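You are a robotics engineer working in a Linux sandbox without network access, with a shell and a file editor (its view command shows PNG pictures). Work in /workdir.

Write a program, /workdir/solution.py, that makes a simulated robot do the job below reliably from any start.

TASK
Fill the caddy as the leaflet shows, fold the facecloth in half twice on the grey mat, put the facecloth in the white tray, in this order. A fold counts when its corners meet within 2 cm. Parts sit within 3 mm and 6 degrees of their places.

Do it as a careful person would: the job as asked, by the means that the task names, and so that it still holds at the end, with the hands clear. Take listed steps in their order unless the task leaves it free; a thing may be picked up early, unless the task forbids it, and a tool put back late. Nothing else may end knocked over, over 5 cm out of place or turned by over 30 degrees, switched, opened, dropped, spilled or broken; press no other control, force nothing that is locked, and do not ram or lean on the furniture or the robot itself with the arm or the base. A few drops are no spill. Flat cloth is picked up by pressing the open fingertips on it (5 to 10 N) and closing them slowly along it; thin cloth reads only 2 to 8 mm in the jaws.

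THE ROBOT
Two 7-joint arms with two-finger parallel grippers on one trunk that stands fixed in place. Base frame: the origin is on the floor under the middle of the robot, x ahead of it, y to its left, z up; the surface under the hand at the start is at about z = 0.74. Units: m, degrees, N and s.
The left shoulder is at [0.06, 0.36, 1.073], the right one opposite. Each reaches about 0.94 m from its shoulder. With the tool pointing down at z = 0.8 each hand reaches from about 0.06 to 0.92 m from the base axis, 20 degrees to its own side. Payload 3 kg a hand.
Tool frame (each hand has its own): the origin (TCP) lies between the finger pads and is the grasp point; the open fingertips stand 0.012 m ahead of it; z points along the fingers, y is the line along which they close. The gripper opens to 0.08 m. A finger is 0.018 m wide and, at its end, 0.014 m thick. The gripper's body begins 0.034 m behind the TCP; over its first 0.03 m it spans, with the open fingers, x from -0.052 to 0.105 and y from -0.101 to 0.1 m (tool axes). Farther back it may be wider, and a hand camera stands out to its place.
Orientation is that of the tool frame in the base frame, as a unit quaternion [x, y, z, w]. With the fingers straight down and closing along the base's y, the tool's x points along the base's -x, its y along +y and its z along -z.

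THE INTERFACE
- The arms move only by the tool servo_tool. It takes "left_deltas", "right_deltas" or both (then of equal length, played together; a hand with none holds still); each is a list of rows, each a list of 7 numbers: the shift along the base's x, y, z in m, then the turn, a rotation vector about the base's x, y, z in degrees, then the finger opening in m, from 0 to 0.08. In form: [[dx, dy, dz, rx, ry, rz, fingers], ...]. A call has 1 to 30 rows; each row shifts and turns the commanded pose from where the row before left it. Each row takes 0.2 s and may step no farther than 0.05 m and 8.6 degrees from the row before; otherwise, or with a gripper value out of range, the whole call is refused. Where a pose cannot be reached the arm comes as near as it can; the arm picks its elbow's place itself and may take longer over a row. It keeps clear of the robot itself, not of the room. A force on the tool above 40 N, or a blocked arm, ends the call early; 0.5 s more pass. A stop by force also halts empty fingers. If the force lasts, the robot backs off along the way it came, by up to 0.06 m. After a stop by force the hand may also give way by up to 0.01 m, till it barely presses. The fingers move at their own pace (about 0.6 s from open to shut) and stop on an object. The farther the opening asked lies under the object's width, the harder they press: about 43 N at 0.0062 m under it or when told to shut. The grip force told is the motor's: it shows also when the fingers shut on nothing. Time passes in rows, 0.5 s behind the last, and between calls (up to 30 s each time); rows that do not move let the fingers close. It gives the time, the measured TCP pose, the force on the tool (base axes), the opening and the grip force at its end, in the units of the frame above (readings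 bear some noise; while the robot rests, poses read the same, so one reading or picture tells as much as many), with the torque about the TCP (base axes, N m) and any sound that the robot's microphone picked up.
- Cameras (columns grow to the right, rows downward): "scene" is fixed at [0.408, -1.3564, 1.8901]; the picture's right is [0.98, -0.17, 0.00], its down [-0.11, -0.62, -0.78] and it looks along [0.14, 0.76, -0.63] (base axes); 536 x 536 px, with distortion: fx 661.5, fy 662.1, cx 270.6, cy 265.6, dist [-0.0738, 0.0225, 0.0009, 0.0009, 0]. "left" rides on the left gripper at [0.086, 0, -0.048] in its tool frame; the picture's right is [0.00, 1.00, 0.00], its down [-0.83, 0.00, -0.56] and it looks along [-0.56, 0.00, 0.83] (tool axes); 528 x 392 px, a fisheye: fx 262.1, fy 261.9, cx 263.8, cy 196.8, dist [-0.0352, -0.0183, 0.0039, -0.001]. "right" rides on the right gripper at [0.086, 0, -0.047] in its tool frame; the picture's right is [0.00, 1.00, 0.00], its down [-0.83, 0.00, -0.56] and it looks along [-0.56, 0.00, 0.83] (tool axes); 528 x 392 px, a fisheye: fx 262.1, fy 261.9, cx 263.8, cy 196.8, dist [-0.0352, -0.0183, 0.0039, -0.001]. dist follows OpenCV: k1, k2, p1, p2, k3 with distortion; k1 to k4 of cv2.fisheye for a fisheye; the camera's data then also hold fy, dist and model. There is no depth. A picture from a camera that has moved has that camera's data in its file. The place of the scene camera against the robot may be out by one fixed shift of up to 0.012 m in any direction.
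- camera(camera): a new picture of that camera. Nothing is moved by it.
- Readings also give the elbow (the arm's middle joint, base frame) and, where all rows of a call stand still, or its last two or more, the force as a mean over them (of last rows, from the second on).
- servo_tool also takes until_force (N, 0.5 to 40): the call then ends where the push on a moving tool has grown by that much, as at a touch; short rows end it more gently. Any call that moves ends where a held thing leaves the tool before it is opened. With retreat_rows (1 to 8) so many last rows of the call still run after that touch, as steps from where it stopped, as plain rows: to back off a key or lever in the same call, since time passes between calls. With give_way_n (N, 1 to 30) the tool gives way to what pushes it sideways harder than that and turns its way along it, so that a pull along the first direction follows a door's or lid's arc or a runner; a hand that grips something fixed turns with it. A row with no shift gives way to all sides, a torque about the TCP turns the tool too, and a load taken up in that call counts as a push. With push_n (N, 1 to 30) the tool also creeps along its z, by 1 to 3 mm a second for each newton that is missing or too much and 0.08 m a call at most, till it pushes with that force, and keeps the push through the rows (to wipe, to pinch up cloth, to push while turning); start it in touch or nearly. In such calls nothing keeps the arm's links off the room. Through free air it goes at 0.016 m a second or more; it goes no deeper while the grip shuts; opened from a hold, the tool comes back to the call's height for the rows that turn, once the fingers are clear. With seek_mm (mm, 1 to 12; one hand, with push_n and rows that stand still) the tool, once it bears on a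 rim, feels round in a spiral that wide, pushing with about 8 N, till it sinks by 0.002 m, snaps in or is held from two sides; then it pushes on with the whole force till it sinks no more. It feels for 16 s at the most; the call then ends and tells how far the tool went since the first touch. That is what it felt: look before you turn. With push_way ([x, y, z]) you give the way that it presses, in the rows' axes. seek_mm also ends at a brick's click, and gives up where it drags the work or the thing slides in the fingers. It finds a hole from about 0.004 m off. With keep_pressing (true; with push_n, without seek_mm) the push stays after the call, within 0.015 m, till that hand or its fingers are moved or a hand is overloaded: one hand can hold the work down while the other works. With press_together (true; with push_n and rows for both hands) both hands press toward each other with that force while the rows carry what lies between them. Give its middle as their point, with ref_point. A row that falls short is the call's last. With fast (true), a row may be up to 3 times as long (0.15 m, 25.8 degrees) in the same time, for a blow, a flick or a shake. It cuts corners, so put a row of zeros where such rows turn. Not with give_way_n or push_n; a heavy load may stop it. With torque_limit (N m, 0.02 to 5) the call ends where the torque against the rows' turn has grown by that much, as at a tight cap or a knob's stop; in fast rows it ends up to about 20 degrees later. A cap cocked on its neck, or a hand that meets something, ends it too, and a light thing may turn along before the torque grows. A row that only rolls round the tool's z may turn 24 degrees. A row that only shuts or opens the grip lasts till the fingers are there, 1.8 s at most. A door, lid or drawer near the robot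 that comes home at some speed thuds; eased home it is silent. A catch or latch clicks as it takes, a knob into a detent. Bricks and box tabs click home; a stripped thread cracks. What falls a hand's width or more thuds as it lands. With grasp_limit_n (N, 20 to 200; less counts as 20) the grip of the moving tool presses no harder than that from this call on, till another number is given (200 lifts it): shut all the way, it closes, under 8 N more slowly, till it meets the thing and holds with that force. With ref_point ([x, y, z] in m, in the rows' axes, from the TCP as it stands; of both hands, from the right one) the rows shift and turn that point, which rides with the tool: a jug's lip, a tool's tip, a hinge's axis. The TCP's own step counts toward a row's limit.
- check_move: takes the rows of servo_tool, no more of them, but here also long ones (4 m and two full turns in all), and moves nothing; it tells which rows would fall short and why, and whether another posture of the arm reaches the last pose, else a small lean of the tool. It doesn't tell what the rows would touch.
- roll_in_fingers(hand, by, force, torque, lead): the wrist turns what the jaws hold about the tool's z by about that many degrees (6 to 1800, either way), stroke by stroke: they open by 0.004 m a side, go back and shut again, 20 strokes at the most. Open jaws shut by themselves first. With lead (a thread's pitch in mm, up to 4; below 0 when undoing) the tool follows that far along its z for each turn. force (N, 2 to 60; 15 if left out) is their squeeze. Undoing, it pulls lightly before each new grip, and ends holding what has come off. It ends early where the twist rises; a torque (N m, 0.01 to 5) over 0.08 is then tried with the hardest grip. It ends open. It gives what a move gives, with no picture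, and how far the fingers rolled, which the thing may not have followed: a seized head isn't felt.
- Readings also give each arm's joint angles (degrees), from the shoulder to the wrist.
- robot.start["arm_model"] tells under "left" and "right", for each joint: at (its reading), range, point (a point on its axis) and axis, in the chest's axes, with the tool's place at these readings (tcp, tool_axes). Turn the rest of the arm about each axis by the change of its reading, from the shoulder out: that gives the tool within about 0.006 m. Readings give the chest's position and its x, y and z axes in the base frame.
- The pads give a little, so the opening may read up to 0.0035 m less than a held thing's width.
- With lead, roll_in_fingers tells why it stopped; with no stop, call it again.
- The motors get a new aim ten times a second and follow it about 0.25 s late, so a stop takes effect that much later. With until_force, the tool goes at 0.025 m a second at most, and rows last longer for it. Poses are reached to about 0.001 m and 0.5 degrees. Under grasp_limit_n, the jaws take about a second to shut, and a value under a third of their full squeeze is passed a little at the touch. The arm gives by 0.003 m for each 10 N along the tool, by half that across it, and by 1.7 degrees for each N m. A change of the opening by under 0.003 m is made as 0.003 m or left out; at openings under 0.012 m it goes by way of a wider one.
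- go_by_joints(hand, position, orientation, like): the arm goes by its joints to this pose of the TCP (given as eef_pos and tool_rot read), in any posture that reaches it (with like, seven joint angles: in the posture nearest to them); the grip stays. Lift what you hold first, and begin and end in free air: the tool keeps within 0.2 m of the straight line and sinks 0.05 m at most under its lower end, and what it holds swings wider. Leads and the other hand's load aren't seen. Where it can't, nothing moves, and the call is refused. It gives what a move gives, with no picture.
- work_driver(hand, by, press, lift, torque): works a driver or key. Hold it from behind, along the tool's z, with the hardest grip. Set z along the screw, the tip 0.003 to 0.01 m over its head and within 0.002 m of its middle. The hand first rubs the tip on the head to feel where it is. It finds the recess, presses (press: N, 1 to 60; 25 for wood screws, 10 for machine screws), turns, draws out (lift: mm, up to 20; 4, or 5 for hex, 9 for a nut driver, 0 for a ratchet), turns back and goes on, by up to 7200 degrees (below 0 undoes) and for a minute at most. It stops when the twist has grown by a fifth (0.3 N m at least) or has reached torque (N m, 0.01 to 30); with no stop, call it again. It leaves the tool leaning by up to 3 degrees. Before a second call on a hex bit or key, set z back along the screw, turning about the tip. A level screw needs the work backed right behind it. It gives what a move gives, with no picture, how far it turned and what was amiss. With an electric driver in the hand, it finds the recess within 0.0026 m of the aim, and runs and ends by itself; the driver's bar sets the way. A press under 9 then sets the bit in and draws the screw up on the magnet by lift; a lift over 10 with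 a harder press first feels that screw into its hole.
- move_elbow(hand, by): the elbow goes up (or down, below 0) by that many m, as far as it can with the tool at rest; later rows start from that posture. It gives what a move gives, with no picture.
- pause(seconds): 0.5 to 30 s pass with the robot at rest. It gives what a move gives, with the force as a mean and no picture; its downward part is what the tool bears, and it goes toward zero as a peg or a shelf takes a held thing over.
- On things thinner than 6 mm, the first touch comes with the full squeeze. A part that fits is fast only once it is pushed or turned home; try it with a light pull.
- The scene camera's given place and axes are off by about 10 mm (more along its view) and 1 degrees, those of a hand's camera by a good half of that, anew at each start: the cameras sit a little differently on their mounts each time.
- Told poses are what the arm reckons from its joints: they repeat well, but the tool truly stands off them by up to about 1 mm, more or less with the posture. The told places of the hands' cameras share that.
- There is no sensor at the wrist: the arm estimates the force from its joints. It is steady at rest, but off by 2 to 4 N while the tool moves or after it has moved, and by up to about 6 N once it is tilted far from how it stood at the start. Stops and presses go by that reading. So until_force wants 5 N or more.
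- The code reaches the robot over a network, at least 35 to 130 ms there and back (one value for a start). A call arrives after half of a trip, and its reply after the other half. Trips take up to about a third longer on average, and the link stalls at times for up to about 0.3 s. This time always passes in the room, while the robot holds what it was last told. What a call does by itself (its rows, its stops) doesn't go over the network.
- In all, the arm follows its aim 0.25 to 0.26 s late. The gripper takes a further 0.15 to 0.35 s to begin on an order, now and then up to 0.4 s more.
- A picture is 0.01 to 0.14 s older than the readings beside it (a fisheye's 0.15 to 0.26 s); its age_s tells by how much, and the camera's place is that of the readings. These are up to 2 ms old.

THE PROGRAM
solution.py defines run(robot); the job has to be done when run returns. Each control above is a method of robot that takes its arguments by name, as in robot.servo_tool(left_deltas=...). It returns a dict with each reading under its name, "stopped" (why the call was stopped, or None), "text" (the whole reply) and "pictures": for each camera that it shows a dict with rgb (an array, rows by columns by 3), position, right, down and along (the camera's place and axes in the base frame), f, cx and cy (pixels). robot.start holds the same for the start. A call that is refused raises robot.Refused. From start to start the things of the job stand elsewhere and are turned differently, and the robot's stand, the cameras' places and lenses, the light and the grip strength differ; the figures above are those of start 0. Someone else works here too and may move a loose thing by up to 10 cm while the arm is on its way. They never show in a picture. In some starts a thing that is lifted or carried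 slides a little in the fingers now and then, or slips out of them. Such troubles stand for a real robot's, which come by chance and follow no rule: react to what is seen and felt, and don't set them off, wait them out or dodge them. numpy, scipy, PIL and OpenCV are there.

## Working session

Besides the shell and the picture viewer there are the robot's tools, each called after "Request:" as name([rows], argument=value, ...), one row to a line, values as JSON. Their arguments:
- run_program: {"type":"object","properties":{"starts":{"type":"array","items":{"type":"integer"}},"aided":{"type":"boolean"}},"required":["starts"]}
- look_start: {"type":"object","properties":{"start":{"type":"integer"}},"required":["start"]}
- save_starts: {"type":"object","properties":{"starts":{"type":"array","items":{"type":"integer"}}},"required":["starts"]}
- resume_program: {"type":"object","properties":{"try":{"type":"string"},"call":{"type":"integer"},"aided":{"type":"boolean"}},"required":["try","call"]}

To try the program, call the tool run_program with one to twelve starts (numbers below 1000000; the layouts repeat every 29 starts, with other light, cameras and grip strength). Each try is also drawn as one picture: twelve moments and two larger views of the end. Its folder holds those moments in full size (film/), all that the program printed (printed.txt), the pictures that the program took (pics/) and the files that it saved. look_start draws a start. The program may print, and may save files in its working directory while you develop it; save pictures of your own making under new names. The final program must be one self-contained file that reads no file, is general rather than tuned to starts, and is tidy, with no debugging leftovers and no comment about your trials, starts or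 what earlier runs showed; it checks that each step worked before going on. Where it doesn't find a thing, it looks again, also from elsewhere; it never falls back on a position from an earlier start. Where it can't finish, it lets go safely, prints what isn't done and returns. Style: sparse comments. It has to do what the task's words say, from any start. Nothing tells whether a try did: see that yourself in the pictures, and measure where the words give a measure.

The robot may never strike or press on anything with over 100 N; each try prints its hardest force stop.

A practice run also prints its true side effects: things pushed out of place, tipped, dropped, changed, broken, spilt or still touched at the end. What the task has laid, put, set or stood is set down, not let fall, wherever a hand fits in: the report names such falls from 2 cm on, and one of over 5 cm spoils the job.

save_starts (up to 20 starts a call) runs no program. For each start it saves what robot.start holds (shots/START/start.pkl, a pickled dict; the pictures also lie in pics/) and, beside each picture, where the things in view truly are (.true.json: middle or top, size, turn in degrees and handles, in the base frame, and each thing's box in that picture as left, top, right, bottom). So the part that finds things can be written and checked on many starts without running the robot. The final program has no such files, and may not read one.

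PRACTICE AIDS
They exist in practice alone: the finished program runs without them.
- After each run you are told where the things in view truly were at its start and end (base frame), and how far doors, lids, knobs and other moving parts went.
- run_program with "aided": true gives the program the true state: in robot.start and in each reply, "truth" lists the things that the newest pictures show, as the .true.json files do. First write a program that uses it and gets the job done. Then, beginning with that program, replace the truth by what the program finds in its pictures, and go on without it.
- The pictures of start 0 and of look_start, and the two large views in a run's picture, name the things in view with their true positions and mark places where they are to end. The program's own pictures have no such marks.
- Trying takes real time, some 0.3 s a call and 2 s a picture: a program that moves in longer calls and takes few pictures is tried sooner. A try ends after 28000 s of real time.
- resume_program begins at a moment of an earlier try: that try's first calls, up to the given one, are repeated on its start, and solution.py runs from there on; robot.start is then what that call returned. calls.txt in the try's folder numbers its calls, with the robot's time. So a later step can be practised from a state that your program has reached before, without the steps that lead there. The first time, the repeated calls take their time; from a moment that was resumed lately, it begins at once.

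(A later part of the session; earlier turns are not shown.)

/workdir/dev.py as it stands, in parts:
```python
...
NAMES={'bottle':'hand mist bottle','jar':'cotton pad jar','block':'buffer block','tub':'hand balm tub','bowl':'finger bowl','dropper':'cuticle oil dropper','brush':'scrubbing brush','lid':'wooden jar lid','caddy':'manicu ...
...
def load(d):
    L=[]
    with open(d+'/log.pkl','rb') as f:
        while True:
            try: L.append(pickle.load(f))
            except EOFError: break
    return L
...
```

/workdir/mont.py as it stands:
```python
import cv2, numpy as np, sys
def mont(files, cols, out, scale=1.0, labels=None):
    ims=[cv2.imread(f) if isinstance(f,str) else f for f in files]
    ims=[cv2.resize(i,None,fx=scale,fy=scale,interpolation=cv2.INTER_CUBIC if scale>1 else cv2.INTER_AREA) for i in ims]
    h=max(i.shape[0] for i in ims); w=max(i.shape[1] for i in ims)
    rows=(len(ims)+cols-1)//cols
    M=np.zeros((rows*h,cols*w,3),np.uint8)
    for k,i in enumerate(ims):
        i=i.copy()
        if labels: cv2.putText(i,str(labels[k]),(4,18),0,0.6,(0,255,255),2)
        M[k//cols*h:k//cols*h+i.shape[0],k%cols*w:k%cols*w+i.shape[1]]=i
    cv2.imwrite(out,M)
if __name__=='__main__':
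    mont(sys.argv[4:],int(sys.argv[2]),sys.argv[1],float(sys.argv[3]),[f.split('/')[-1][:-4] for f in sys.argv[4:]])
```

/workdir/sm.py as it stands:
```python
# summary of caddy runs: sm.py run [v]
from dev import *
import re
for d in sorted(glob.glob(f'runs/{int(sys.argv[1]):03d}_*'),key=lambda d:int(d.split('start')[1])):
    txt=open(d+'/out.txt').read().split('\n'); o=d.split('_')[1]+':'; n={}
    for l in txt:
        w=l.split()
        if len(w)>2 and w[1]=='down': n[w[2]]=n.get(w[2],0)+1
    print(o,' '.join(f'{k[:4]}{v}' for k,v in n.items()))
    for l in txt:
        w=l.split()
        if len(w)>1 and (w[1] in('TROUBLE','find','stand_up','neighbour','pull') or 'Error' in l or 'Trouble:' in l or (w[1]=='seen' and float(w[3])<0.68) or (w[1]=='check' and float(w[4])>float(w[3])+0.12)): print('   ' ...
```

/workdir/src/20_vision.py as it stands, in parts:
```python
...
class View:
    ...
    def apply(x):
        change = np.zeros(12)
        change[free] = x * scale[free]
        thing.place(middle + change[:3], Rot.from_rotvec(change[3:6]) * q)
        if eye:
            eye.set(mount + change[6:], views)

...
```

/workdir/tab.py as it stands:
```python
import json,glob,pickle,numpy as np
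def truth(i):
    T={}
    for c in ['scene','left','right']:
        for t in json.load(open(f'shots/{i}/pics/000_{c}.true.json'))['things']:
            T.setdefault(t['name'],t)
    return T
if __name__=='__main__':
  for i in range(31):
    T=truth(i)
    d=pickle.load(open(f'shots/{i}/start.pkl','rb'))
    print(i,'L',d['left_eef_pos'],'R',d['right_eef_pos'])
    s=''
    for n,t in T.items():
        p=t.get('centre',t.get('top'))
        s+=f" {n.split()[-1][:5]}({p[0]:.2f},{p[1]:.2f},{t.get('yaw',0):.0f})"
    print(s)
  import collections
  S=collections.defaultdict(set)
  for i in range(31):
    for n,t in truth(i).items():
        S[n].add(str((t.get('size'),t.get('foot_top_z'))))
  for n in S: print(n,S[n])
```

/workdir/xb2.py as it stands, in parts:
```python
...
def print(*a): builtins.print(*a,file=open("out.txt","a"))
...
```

Request:
run_program(starts=[1,10,3,8,4,0], aided=true)

```text
start 1: the program ran to its end; ended at 199 s after 78 calls; force stops 0; side effects: none; picture: runs/044_start1/film.png
truly, at the start (base frame, m): manicure caddy middle [0.786, 0.289, 0.752], turned -92.0 degrees; hand mist bottle middle [0.78, 0.509, 0.783], turned 40.0 degrees; cotton pad jar middle [0.666, 0.262, 0.765], turned -81.0 degrees; buffer block middle [0.603, 0.486, 0.782], turned 55.0 degrees; hand balm tub middle [0.664, 0.162, 0.766], turned -11.0 degrees; finger bowl middle [0.611, 0.36, 0.757], turned -122.0 degrees; cuticle oil dropper middle [0.556, 0.249, 0.775], turned -162.0 degrees; scrubbing brush middle [0.592, 0.165, 0.752], turned 128.0 degrees; wooden jar lid middle [0.55, -0.371, 0.753], turned 26.0 degrees; facecloth middle [0.721, -0.085, 0.743], its own corners [[0.601, 0.093, 0.743], [0.553, -0.205, 0.743],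 [0.832, -0.256, 0.743], [0.88, 0.041, 0.744]], 100% lying open; grey mat top [0.695, -0.06, 0.74], turned -90.0 degrees; tray top [0.704, -0.372, 0.744], turned -90.0 degrees; white tray middle [0.704, -0.372, 0.755], turned -90.0 degrees
truly, at the end (base frame, m): manicure caddy middle [0.786, 0.289, 0.752], turned -92.0 degrees; hand mist bottle middle [0.813, 0.302, 0.776], turned -29.0 degrees; cotton pad jar middle [0.666, 0.262, 0.765], turned -81.0 degrees; buffer block middle [0.603, 0.486, 0.782], turned 55.0 degrees; hand balm tub middle [0.664, 0.162, 0.766], turned -11.0 degrees; finger bowl middle [0.611, 0.36, 0.757], turned -122.0 degrees; cuticle oil dropper middle [0.556, 0.249, 0.775], turned -162.0 degrees; scrubbing brush middle [0.592, 0.165, 0.752], turned 128.0 degrees; wooden jar lid middle [0.55, -0.371, 0.753], turned 26.0 degrees; facecloth middle [0.721, -0.085, 0.743], its own corners [[0.601, 0.093, 0.743], [0.553, -0.205, 0.743], [0.832, -0.256, 0.743], [0.88, 0.041, 0.744]], 100% lying open; grey mat top [0.695, -0.06, 0.74], turned -90.0 degrees; tray top [0.704, -0.372, 0.744], turned -90.0 degrees; white tray middle [0.704, -0.372, 0.755], turned -90.0 degrees; manicure leaflet middle [1.003, 0.054, 0.873], turned -84.0 degrees
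071, in fill
    self.work('left', thing, self.is_seated, self.put_in)
    ~~~~~~~~~^^^^^^^^^^^^^^^^^^^^^^^^^^^^^^^^^^^^^^^^^^^^
  File "solution.py", line 1047, in work
    raise Trouble(f'the {thing.name} could not be put in its place')
<run_path>.Trouble: the bottle could not be put in its place

start 10: the program ran to its end; ended at 627 s after 397 calls; force stops 0; side effects: none; picture: runs/044_start10/film.png
truly, at the start (base frame, m): manicure caddy middle [0.785, 0.229, 0.752], turned -85.0 degrees; hand mist bottle middle [0.606, 0.334, 0.783], turned -144.0 degrees; cotton pad jar middle [0.549, 0.266, 0.765], turned -80.0 degrees; buffer block middle [0.609, 0.227, 0.782], turned -88.0 degrees; hand balm tub middle [0.667, 0.142, 0.766], turned 80.0 degrees; finger bowl middle [0.759, 0.414, 0.757], turned 171.0 degrees; cuticle oil dropper middle [0.65, 0.46, 0.775], turned 39.0 degrees; scrubbing brush middle [0.563, 0.15, 0.752], turned 119.0 degrees; wooden jar lid middle [0.576, -0.303, 0.753], turned 110.0 degrees; facecloth middle [0.73, -0.087, 0.743], its own corners [[0.598, 0.082, 0.743], [0.571, -0.218, 0.743], [0.852, -0.25, 0.743], [0.88, 0.05, 0.744]], 100% lying open; grey mat top [0.695, -0.06, 0.74], turned -90.0 degrees; tray top [0.761, -0.406, 0.744], turned -97.0 degrees
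truly, at the end (base frame, m): manicure caddy middle [0.785, 0.229, 0.752], turned -85.0 degrees; hand mist bottle middle [0.81, 0.317, 0.794], turned -147.0 degrees; cotton pad jar middle [0.813, 0.253, 0.777], turned -159.0 degrees; buffer block middle [0.821, 0.192, 0.79], turned -175.0 degrees; hand balm tub middle [0.825, 0.144, 0.778], turned 80.0 degrees; finger bowl middle [0.759, 0.414, 0.757], turned 171.0 degrees; scrubbing brush middle [0.682, 0.164, 0.752], turned 94.0 degrees; wooden jar lid middle [0.813, 0.254, 0.808], turned 170.0 degrees; facecloth middle [0.73, -0.087, 0.743], its own corners [[0.598, 0.082, 0.743], [0.571, -0.218, 0.743], [0.852, -0.25, 0.743], [0.88, 0.05, 0.744]], 100% lying open; grey mat top [0.695, -0.06, 0.74], turned -90.0 degrees; tray top [0.761, -0.406, 0.744], turned -97.0 degrees; white tray middle [0.761, -0.406, 0.755], turned -97.0 degrees; manicure leaflet middle [1.047, -0.031, 0.873], turned -73.0 degrees
1071, in fill
    self.work('left', thing, self.is_seated, self.put_in)
    ~~~~~~~~~^^^^^^^^^^^^^^^^^^^^^^^^^^^^^^^^^^^^^^^^^^^^
  File "solution.py", line 1047, in work
    raise Trouble(f'the {thing.name} could not be put in its place')
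<run_path>.Trouble: the brush could not be put in its place

start 3: the program ran to its end; ended at 534 s after 321 calls; force stops 0; side effects: none; picture: runs/044_start3/film.png
truly, at the start (base frame, m): manicure caddy middle [0.776, 0.211, 0.752], turned -96.0 degrees; hand mist bottle middle [0.568, 0.383, 0.783], turned 156.0 degrees; cotton pad jar middle [0.571, 0.227, 0.765], turned 38.0 degrees; buffer block middle [0.747, 0.382, 0.782], turned 96.0 degrees; hand balm tub middle [0.645, 0.261, 0.766], turned 168.0 degrees; finger bowl middle [0.561, 0.314, 0.757], turned -100.0 degrees; cuticle oil dropper middle [0.657, 0.135, 0.775], turned 173.0 degrees; scrubbing brush middle [0.562, 0.109, 0.752], turned -53.0 degrees; wooden jar lid middle [0.581, -0.396, 0.753], turned -5.0 degrees; facecloth middle [0.739, -0.105, 0.743], its own corners [[0.591, 0.05, 0.743], [0.594, -0.252, 0.743], [0.878, -0.254, 0.743], [0.874, 0.047, 0.744]], 100% lying open; grey mat top [0.695, -0.11, 0.74], turned -90.0 degrees; tray top [0.822, -0.437, 0.744], turned -79.0 degrees
truly, at the end (base frame, m): manicure caddy middle [0.776, 0.211, 0.752], turned -96.0 degrees; hand mist bottle middle [0.817, 0.293, 0.794], turned 147.0 degrees; cotton pad jar middle [0.809, 0.229, 0.777], turned -66.0 degrees; buffer block middle [0.804, 0.168, 0.79], turned -6.0 degrees; hand balm tub middle [0.8, 0.12, 0.778], turned 160.0 degrees; finger bowl middle [0.561, 0.314, 0.757], turned -100.0 degrees; cuticle oil dropper middle [0.742, 0.225, 0.787], turned -173.0 degrees; scrubbing brush middle [0.736, 0.152, 0.77], turned -96.0 degrees; wooden jar lid middle [0.809, 0.23, 0.808], turned 57.0 degrees; facecloth middle [0.739, -0.105, 0.743], its own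 corners [[0.591, 0.05, 0.743], [0.594, -0.252, 0.743], [0.878, -0.254, 0.743], [0.874, 0.047, 0.744]], 100% lying open; grey mat top [0.695, -0.11, 0.74], turned -90.0 degrees; tray top [0.822, -0.437, 0.744], turned -79.0 degrees; white tray middle [0.822, -0.437, 0.755], turned -79.0 degrees
 1071, in fill
    self.work('left', thing, self.is_seated, self.put_in)
    ~~~~~~~~~^^^^^^^^^^^^^^^^^^^^^^^^^^^^^^^^^^^^^^^^^^^^
  File "solution.py", line 1047, in work
    raise Trouble(f'the {thing.name} could not be put in its place')
<run_path>.Trouble: the bowl could not be put in its place

start 8: the program ran to its end; ended at 555 s after 352 calls; force stops 0; side effects: none; picture: runs/044_start8/film.png
truly, at the start (base frame, m): manicure caddy middle [0.851, 0.355, 0.752], turned -78.0 degrees; hand mist bottle middle [0.731, 0.537, 0.783], turned -128.0 degrees; cotton pad jar middle [0.716, 0.238, 0.765], turned -171.0 degrees; buffer block middle [0.628, 0.626, 0.782], turned -117.0 degrees; hand balm tub middle [0.609, 0.256, 0.766], turned 68.0 degrees; finger bowl middle [0.656, 0.474, 0.757], turned 172.0 degrees; cuticle oil dropper middle [0.727, 0.598, 0.775], turned -133.0 degrees; scrubbing brush middle [0.678, 0.39, 0.752], turned -16.0 degrees; wooden jar lid middle [0.637, -0.191, 0.753], turned -89.0 degrees; facecloth middle [0.721, 0.045, 0.743], its own corners [[0.565, 0.192, 0.743], [0.584, -0.108, 0.743], [0.867, -0.097, 0.743], [0.849, 0.203, 0.744]], 100% lying open; grey mat top [0.745, 0.04, 0.74], turned -90.0 degrees; tray top [0.823, -0.294, 0.744], turned -107.0 degrees; white tray middle [0.823, -0.294, 0.755], turned -107.0 degrees
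truly, at the end (base frame, m): manicure caddy middle [0.851, 0.355, 0.752], turned -78.0 degrees; hand mist bottle middle [0.866, 0.444, 0.794], turned -132.0 degrees; cotton pad jar middle [0.875, 0.383, 0.777], turned -137.0 degrees; buffer block middle [0.891, 0.322, 0.79], turned -168.0 degrees; hand balm tub middle [0.901, 0.275, 0.778], turned 75.0 degrees; finger bowl middle [0.803, 0.421, 0.772], turned 135.0 degrees; cuticle oil dropper middle [0.814, 0.358, 0.787], turned -140.0 degrees; scrubbing brush middle [0.831, 0.287, 0.77], turned -79.0 degrees; wooden jar lid middle [0.875, 0.382, 0.808], turned -4.0 degrees; facecloth middle [0.721, 0.045, 0.743], its own corners [[0.565, 0.192, 0.743], [0.584, -0.108, 0.743], [0.866, -0.097, 0.743], [0.849, 0.203, 0.744]], 100% lying open; grey mat top [0.745, 0.04, 0.74], turned -90.0 degrees; tray top [0.823, -0.294, 0.744], turned -107.0 degrees; white tray middle [0.823, -0.294, 0.755], turned -107.0 degrees

start 4: the program ran to its end; ended at 558 s after 331 calls; force stops 0; side effects: none; picture: runs/044_start4/film.png
truly, at the start (base frame, m): manicure caddy middle [0.838, 0.264, 0.752], turned -82.0 degrees; hand mist bottle middle [0.747, 0.463, 0.783], turned -152.0 degrees; cotton pad jar middle [0.683, 0.312, 0.765], turned -131.0 degrees; buffer block middle [0.675, 0.214, 0.782], turned -89.0 degrees; hand balm tub middle [0.672, 0.156, 0.766], turned -79.0 degrees; finger bowl middle [0.633, 0.425, 0.757], turned -60.0 degrees; cuticle oil dropper middle [0.595, 0.354, 0.775], turned -76.0 degrees; scrubbing brush middle [0.604, 0.239, 0.752], turned 94.0 degrees; wooden jar lid middle [0.675, -0.409, 0.753], turned -178.0 degrees; facecloth middle [0.73, -0.085,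 0.743], its own corners [[0.572, 0.06, 0.743], [0.594, -0.24, 0.743], [0.878, -0.225, 0.743], [0.856, 0.075, 0.744]], 100% lying open; grey mat top [0.745, -0.06, 0.74], turned -90.0 degrees; tray top [0.892, -0.377, 0.744], turned -60.0 degrees; white tray middle [0.892, -0.377, 0.755], turned -60.0 degrees
truly, at the end (base frame, m): manicure caddy middle [0.838, 0.263, 0.752], turned -82.0 degrees; hand mist bottle middle [0.859, 0.352, 0.794], turned -157.0 degrees; cotton pad jar middle [0.865, 0.288, 0.777], turned 81.0 degrees; buffer block middle [0.875, 0.228, 0.79], turned -82.0 degrees; hand balm tub middle [0.881, 0.18, 0.778], turned -150.0 degrees; finger bowl middle [0.794, 0.332, 0.772], turned -97.0 degrees; cuticle oil dropper middle [0.801, 0.269, 0.787], turned -70.0 degrees; scrubbing brush middle [0.813, 0.198, 0.77], turned 98.0 degrees; wooden jar lid middle [0.865, 0.289, 0.808], turned -121.0 degrees; facecloth middle [0.73, -0.085, 0.743], its own corners [[0.572, 0.06, 0.743], [0.594, -0.24, 0.743], [0.878, -0.225, 0.743], [0.856, 0.075, 0.744]], 100% lying open; grey mat top [0.745, -0.06, 0.74], turned -90.0 degrees; tray top [0.892, -0.377, 0.744], turned -60.0 degrees

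start 0: the program ran to its end; ended at 492 s after 238 calls; force stops 0; side effects: none; picture: runs/044_start0/film.png
truly, at the start (base frame, m): manicure caddy middle [0.792, 0.342, 0.752], turned 83.0 degrees; hand mist bottle middle [0.736, 0.498, 0.783], turned 88.0 degrees; cotton pad jar middle [0.603, 0.276, 0.765], turned -163.0 degrees; buffer block middle [0.83, 0.144, 0.782], turned -1.0 degrees; hand balm tub middle [0.605, 0.152, 0.766], turned -49.0 degrees; finger bowl middle [0.561, 0.355, 0.757], turned -81.0 degrees; cuticle oil dropper middle [0.676, 0.507, 0.775], turned 61.0 degrees; scrubbing brush middle [0.7, 0.133, 0.752], turned 173.0 degrees; wooden jar lid middle [0.529, -0.31, 0.753], turned 125.0 degrees; facecloth middle [0.693, -0.086, 0.743], its own corners [[0.53, 0.054, 0.743], [0.563, -0.246, 0.743], [0.845, -0.221, 0.743], [0.813, 0.078, 0.744]], 100% lying open; grey mat top [0.695, -0.06, 0.74], turned -90.0 degrees; tray top [0.736, -0.393, 0.744], turned -90.0 degrees; white tray middle [0.736, -0.393, 0.755], turned -90.0 degrees
truly, at the end (base frame, m): manicure caddy middle [0.792, 0.342, 0.752], turned 83.0 degrees; hand mist bottle middle [0.75, 0.261, 0.794], turned 66.0 degrees; cotton pad jar middle [0.759, 0.323, 0.777], turned -111.0 degrees; buffer block middle [0.526, 0.209, 0.752], turned 90.0 degrees; hand balm tub middle [0.771, 0.432, 0.778], turned -18.0 degrees; finger bowl middle [0.561, 0.355, 0.757], turned -81.0 degrees; cuticle oil dropper middle [0.676, 0.507, 0.775], turned 61.0 degrees; scrubbing brush middle [0.7, 0.133, 0.752], turned 173.0 degrees; wooden jar lid middle [0.529, -0.31, 0.753], turned 125.0 degrees; facecloth middle [0.693, -0.086, 0.743], its own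 corners [[0.53, 0.054, 0.743], [0.563, -0.246, 0.743], [0.845, -0.221, 0.743], [0.813, 0.078, 0.744]], 100% lying open; grey mat top [0.695, -0.06, 0.74], turned -90.0 degrees; tray top [0.736, -0.393, 0.744], turned -90.0 degrees; white tray middle [0.736, -0.393, 0.755], turned -90.0 degrees
1071, in fill
    self.work('left', thing, self.is_seated, self.put_in)
    ~~~~~~~~~^^^^^^^^^^^^^^^^^^^^^^^^^^^^^^^^^^^^^^^^^^^^
  File "solution.py", line 1047, in work
    raise Trouble(f'the {thing.name} could not be put in its place')
<run_path>.Trouble: the block could not be put in its place
```

```bash
cd /workdir && python3 sm.py 44
```

```text
start0: bott1 jar1 tub1 bloc3
    129.4 check tub 0.673 0.82 [-0.8 -0. 0.7] 0.577
    160.6 check block 0.404 0.734 [ 1.6 -26.9 -36.4] 0.692
    172.6 seen block 0.54 [ 0.4 0.1 -0.1]
    184.7 find block 0.0 0.47 [756.6 385.5 804. ] 13.765
    201.1 find block 0.0 0.526 [757.3 385.7 809. ] 19.186
    201.1 stand_up block [757.3 385.7 809. ] 19.186 (0.072, 0.025, 0, 0) 0.034 0.062 0.03 0.045 [565.7 210. 740. ] [ 0.2 0.3 -0.9] [ 0. 0. -1.]
    220.1 TROUBLE the block was missed
    234.0 find block 0.0 0.46 [756.1 391.3 799.4] 15.542
    251.7 find block 0.0 0.495 [758.5 392.8 778.5] 73.965
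    251.7 TROUBLE the block was not found
    268.4 find block 0.0 0.481 [756.2 388.7 805.4] 14.133
    286.4 find block 0.0 0.482 [762.2 382. 790.5] 13.784
    286.4 TROUBLE the block was not found
    302.7 find block 0.0 0.452 [756.3 389.4 799.9] 14.944
    320.9 find block 0.0 0.565 [762.6 376.5 791. ] 21.763
    320.9 stand_up block [762.6 376.5 791. ] 21.763 (0.072, 0.025, 0, 0) 0.015 0.062 0.03 0.045 [565.7 210. 740. ] [ 0.2 0.3 -0.9] [ 0. 0. -1.]
    346.2 check block 0.2 0.773 [ 9.5 0.4 -27.1] 24.518
    359.9 find block 0.0 0.957 [609. 203.1 752. ] 91.78
    359.9 stand_up block [609. 203.1 752. ] 88.22 (0.072, 0.025, 0, 0) 0.004 0.018 0.019 0.044 [605.7 250. 740. ] [-0.6 0.2 -0.8] [ 0.8 0. -0.6]
    388.5 check block 0.371 0.863 [ 34.3 1.6 -15.4] 1.936
    426.4 check block 0.457 0.726 [ 0.9 25.3 -43.2] 3.452
    443.9 seen block 0.358 [-0.8 -0. -0. ]
    452.4 find block 0.0 0.504 [760.8 362.3 805.5] 161.58
    452.4 stand_up block [760.8 362.3 805.5] 18.42 (0.072, 0.025, 0, 0) 0.015 0.062 0.039 0.045 [565.7 210. 740. ] [-0.3 0.1 -0.9] [ 0. 0. -1.]
    492.0 find block 0.0 0.881 [525.1 209.6 752. ] 89.967
    <run_path>.Trouble: the block could not be put in its place
start1: 
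    65.6 TROUBLE the bottle slipped out
    76.6 find bottle 0.0 0.727 [812.4 302.4 776.1] 94.015
    76.6 stand_up bottle [812.4 302.4 776.1] 94.015 (0.076, 0.018, 0, 0) -0.008 0.022 -0.035 0.046 [685.4 610. 740. ] [ 0.3 0.6 -0.7] [ 0.7 0.3 -0.6]
    76.6 TROUBLE there is no room to take the bottle
    97.2 find bottle 0.0 0.855 [812.4 302.3 775.9] 94.417
    97.2 stand_up bottle [812.4 302.3 775.9] 94.417 (0.076, 0.018, 0, 0) -0.008 0.022 -0.035 0.046 [685.4 610. 740. ] [ 0.3 0.6 -0.7] [ 0.7 0.3 -0.6]
    97.2 TROUBLE there is no room to take the bottle
    118.0 find bottle 0.0 0.854 [812.5 302.2 775.7] 94.473
    118.0 stand_up bottle [812.5 302.2 775.7] 94.473 (0.076, 0.018, 0, 0) -0.008 0.022 -0.035 0.046 [685.4 610. 740. ] [ 0.4 0.6 -0.7] [ 0.7 0.3 -0.6]
    118.0 TROUBLE there is no room to take the bottle
    138.6 find bottle 0.0 0.862 [812.5 302.6 775.6] 94.517
    138.6 stand_up bottle [812.5 302.6 775.6] 94.517 (0.076, 0.018, 0, 0) -0.007 0.022 -0.031 0.046 [685.4 610. 740. ] [ 0.3 0.6 -0.7] [ 0.7 0.3 -0.6]
    138.6 TROUBLE there is no room to take the bottle
    158.7 find bottle 0.0 0.819 [812.8 302.4 774.8] 94.956
    158.7 stand_up bottle [812.8 302.4 774.8] 94.956 (0.076, 0.018, 0, 0) -0.01 0.022 -0.043 0.046 [685.4 610. 740. ] [ 0.3 0.7 -0.7] [ 0.7 0.3 -0.6]
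    158.7 TROUBLE there is no room to take the bottle
    179.0 find bottle 0.0 0.86 [812.7 302.6 775.4] 94.321
    179.0 stand_up bottle [812.7 302.6 775.4] 94.321 (0.076, 0.018, 0, 0) -0.009 0.022 -0.04 0.046 [685.4 610. 740. ] [ 0.4 0.6 -0.7] [ 0.7 0.3 -0.6]
    179.0 TROUBLE there is no room to take the bottle
    199.0 find bottle 0.0 0.867 [812.5 302.3 776. ] 94.281
    <run_path>.Trouble: the bottle could not be put in its place
start3: bott1 jar1 tub1 bloc1 lid1 brus5 drop1
    132.3 check tub 0.509 0.778 [ 0.5 -0. 0.7] 0.646
    230.2 check lid 0.683 0.825 [ 0.2 -0.2 -0.1] 1.315
    265.4 check brush 0.345 0.96 [-0.6 0.2 -0.4] 0.832
    286.9 seen brush 0.561 [-0.8 -0. -0.1]
    297.1 find brush 0.0 0.932 [737.5 152.2 772.1] 8.497
    297.1 stand_up brush [737.5 152.2 772.1] 8.497 (0.026, 0.066, 90, -0.004) 0.008 0.013 0.034 0.037 [724.7 490. 740. ] [ 0.2 -0. -1. ] [ 0.2 -0.2 -0.9]
    321.9 check brush 0.56 0.978 [ 0.6 -0.6 -2.2] 5.675
    407.1 TROUBLE the bowl has moved
    426.6 TROUBLE the bowl has moved
    446.2 TROUBLE the bowl has moved
    465.5 TROUBLE the bowl has moved
    484.9 TROUBLE the bowl has moved
    504.4 TROUBLE the bowl has moved
    523.9 TROUBLE the bowl has moved
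    <run_path>.Trouble: the bowl could not be put in its place
start4: bott3 jar3 tub1 bloc1 lid1 brus7 drop1 bowl1
    98.2 TROUBLE the jar has moved
    180.4 check tub 0.387 0.646 [ 0.8 -0.5 -1.8] 1.413
    209.5 check block 0.333 0.812 [-0.5 0.5 0.7] 0.613
    301.7 check brush 0.298 1.0 [-0.5 -0. -0.2] 0.304
    319.6 find brush 0.0 0.957 [813.5 197.8 772.8] 10.052
    319.6 stand_up brush [813.5 197.8 772.8] 10.052 (0.026, 0.066, 90, -0.004) 0.009 0.013 0.034 0.038 [615.3 170. 740. ] [ 0.2 0. -1. ] [ 0.2 -0.2 -0.9]
    343.4 check brush 0.25 0.94 [-0.1 -2. -2.9] 4.668
    412.9 seen brush 0.566 [ 0.4 -0.4 0. ]
    422.9 find brush 0.0 0.915 [813.5 197.8 772.6] 12.214
    422.9 stand_up brush [813.5 197.8 772.6] 12.214 (0.026, 0.066, 90, -0.004) 0.009 0.01 0.034 0.035 [615.3 170. 740. ] [ 0.3 0. -1. ] [ 0.4 -0.4 -0.9]
    448.1 check brush 0.062 0.986 [ 0.6 -2.7 -2.4] 12.012
start8: bott1 jar1 tub3 bloc4 lid1 brus5 drop1 bowl5
    209.4 TROUBLE the lid has moved
    260.4 TROUBLE the lid has moved
    280.1 TROUBLE the lid has moved
    310.7 check lid 0.326 0.615 [-1.1 -0.3 6.1] 17.575
    310.7 TROUBLE the lid is not lined up with its place
    318.3 check lid 0.446 0.581 [ 0.2 -0.1 7.2] 15.937
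    339.9 TROUBLE the lid has moved
    355.8 TROUBLE the lid has moved
    375.3 TROUBLE the lid has moved
    404.9 check lid 0.416 0.573 [-1.4 -0.5 5.1] 15.182
    432.4 check brush 0.606 0.907 [ 0.3 -0.5 0.3] 1.967
    439.1 check brush 0.735 1.0 [-0.6 0.2 -0.1] 1.065
    486.4 check dropper 0.642 0.872 [-0.5 -0.3 0.9] 0.703
start10: bott1 jar1 tub1 bloc1 lid1 brus24
    67.8 check bottle 0.47 0.962 [ 0.4 -0.6 -0.1] 0.742
    82.7 TROUBLE the jar has moved
    173.1 check block 0.459 0.657 [-1.2 -0.1 0. ] 0.761
    238.5 check lid 0.579 0.93 [0.7 0.6 0.1] 1.352
    268.2 TROUBLE the brush slipped out
    279.6 find brush 0.0 0.946 [756.5 164.6 772.9] 4.259
    279.6 stand_up brush [756.5 164.6 772.9] 4.259 (0.026, 0.066, 90, -0.004) 0.007 0.014 0.03 0.039 [565.6 170. 740. ] [ 0.1 0. -1. ] [ 0.1 -0.1 -1. ]
    302.8 check brush 0.2 0.929 [ 0.3 0.3 -3. ] 2.912
    337.2 check brush 0.52 0.8 [-0.1 0.4 0.2] 0.966
    369.4 seen brush 0.532 [-0.8 -0.3 0.1]
    378.9 find brush 0.0 0.969 [756.4 164.8 772.8] 8.001
    378.9 stand_up brush [756.4 164.8 772.8] 8.001 (0.026, 0.066, 90, -0.004) 0.009 0.013 0.034 0.038 [565.6 170. 740. ] [ 0.2 -0. -1. ] [ 0.2 -0.2 -0.9]
    402.6 check brush 0.12 0.871 [ 1.3 0. -3.9] 7.668
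    437.4 check brush 0.52 0.72 [-0.2 0.2 -0. ] 1.126
    478.8 check brush 0.48 0.64 [0.2 0.2 0.6] 0.248
    542.2 TROUBLE the brush does not go into its place
    582.7 TROUBLE the brush slipped out
    593.9 find brush 0.0 0.912 [756.5 164.7 772.3] 5.762
    593.9 stand_up brush [756.5 164.7 772.3] 5.762 (0.026, 0.066, 90, -0.004) 0.009 0.013 0.034 0.038 [565.6 170. 740. ] [ 0.2 0. -1. ] [ 0.2 -0.2 -0.9]
    615.6 TROUBLE the brush was missed
    <run_path>.Trouble: the brush could not be put in its place
```

```bash
cd /workdir && cat > tv2.py <<'EOF'
from dev import *
for d in [d for r in sys.argv[1:] for d in sorted(glob.glob(f'runs/{int(r):03d}_*'))]:
    L=load(d); ref=None
    for i,l in enumerate(L):
        n=l['thing']; h=l['cam']
        if l['tag'] not in('take','seat','set_down') or not n: continue
        t={t['name']:t for t in l['truth']}.get(NAMES[n])
        if not t or l['st'][h+'_grip_force']<5: ref=None; continue
        p=np.array(l['st'][h+'_eef_pos']); q=Rot.from_quat(l['st'][h+'_tool_rot']); r=q.inv().apply(np.array(t['centre'])-p)*1000
        if l['tag']=='take': ref=r
        elif ref is not None and (np.linalg.norm(r-ref)>1.9 or t['tilt']>2): print(d[5:],i,n,l['tag'],r-ref,t['tilt'])
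EOF
python3 tv2.py 42 44; grep -B3 'bowl has moved' runs/044_start3/out.txt | head -8;  grep -B3 'lid has moved' runs/044_start8/out.txt | head -12; grep -h 'down brush' runs/044_start{3,4,8}/out.txt | sed 's/  */ /g'
```

```text
044_start0 29 block seat [0.3  0.34 0.48] 3
044_start0 55 block set_down [-4.31 -0.46 -8.7 ] 22
044_start0 59 block set_down [18.4  -0.63 -7.12] 2
044_start0 72 block set_down [-3.01 -0.68 -1.31] 17
044_start10 51 brush set_down [ 2.97 -0.52  3.02] 4
044_start10 64 brush set_down [ 5.31 -0.01  1.82] 8
044_start3 29 block seat [-0.41 -1.78 -0.99] 0
044_start3 49 brush set_down [ 5.44 -1.46  1.8 ] 9
044_start4 54 brush set_down [ 5.6  -1.05  2.78] 10
044_start4 67 brush set_down [ 8.51 -0.24  2.22] 12
044_start8 57 lid set_down [-0.1  -0.45  0.11] 17
403.8 there bowl 0.606 [-1.7  0.7  0. ]
407.1   pic 64 call 243 take bowl
407.1 there bowl 0.262 [-1.6  0.4  0. ]
407.1 TROUBLE the bowl has moved
--
423.3 there bowl 0.654 [-0.7  0.3  0. ]
426.6   pic 69 call 255 take bowl
426.6 there bowl 0.246 [-1.4  0.2  0. ]
206.3 there lid 0.869 [-0.4  0.1  0. ]
209.4   pic 34 call 129 take lid
209.4 there lid 0.33 [0.6 1.2 0. ]
209.4 TROUBLE the lid has moved
--
257.3 there lid 0.886 [ 0.5 -2.2  0. ]
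260.4   pic 43 call 158 take lid
260.4 there lid 0.448 [ 2.1 -0.1  0. ]
260.4 TROUBLE the lid has moved
--
277.1 there lid 0.854 [0.2 0.4 0. ]
280.1   pic 48 call 170 take lid
264.4 down brush 0 [0.8 1.1 8.9] [0.6 1.2 5.6] 0.292
270.9 down brush 1 [1.4 0.3 9.2] [1.6 0.5 5.8] 0.051
276.6 down brush 2 [ 1. -1.1 8.6] [ 0.9 -1.3 5.8] 0.051
283.3 down brush 3 [-0.9 0.2 9.7] [-0.4 -0.2 -0.2] 0.052
321.9 pic 49 call 189 set_down brush
365.8 down brush 0 [-0.2 -0.4 9. ] [-0.2 -0. -0.2] 0.514
306.0 down brush 0 [-0. -0.1 9.6] [0.2 0. 0.1] 0.297
343.4 pic 54 call 200 set_down brush
386.0 down brush 0 [ 0.3 -0.8 8.9] [ 0.3 -0.9 4.9] -0.192
392.9 down brush 1 [ 1.1 -0.3 9.2] [ 1.3 -0.3 6. ] 0.169
399.3 down brush 2 [ 0.6 -0.9 8.9] [-0.4 -0.7 4.6] -0.174
402.4 down brush 3 [-0.2 -0.7 8.8] [ 0.2 -0.7 5. ] -0.174
409.0 down brush 4 [-1.2 -0.3 8.7] [-0.2 -0.3 -0.1] 0.169
448.1 pic 67 call 261 set_down brush
491.1 down brush 0 [-0.4 0.1 9.1] [-0.3 0.4 -0.1] -0.086
438.1 down brush 0 [ 0.4 -0. 8.2] [0.3 0.2 5.9] 0.095
444.6 down brush 1 [ 0.8 -0.7 9.8] [ 0.6 -0.6 6.3] -0.189
450.6 down brush 2 [ 0.4 -0.2 9.6] [ 0.2 -0.8 5.8] -0.193
456.3 down brush 3 [-0.2 -0.7 8.5] [-0.1 -0.7 5.5] -0.193
462.6 down brush 4 [-0.8 -0.4 8.7] [-1. -0.3 0.5] -0.193
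```

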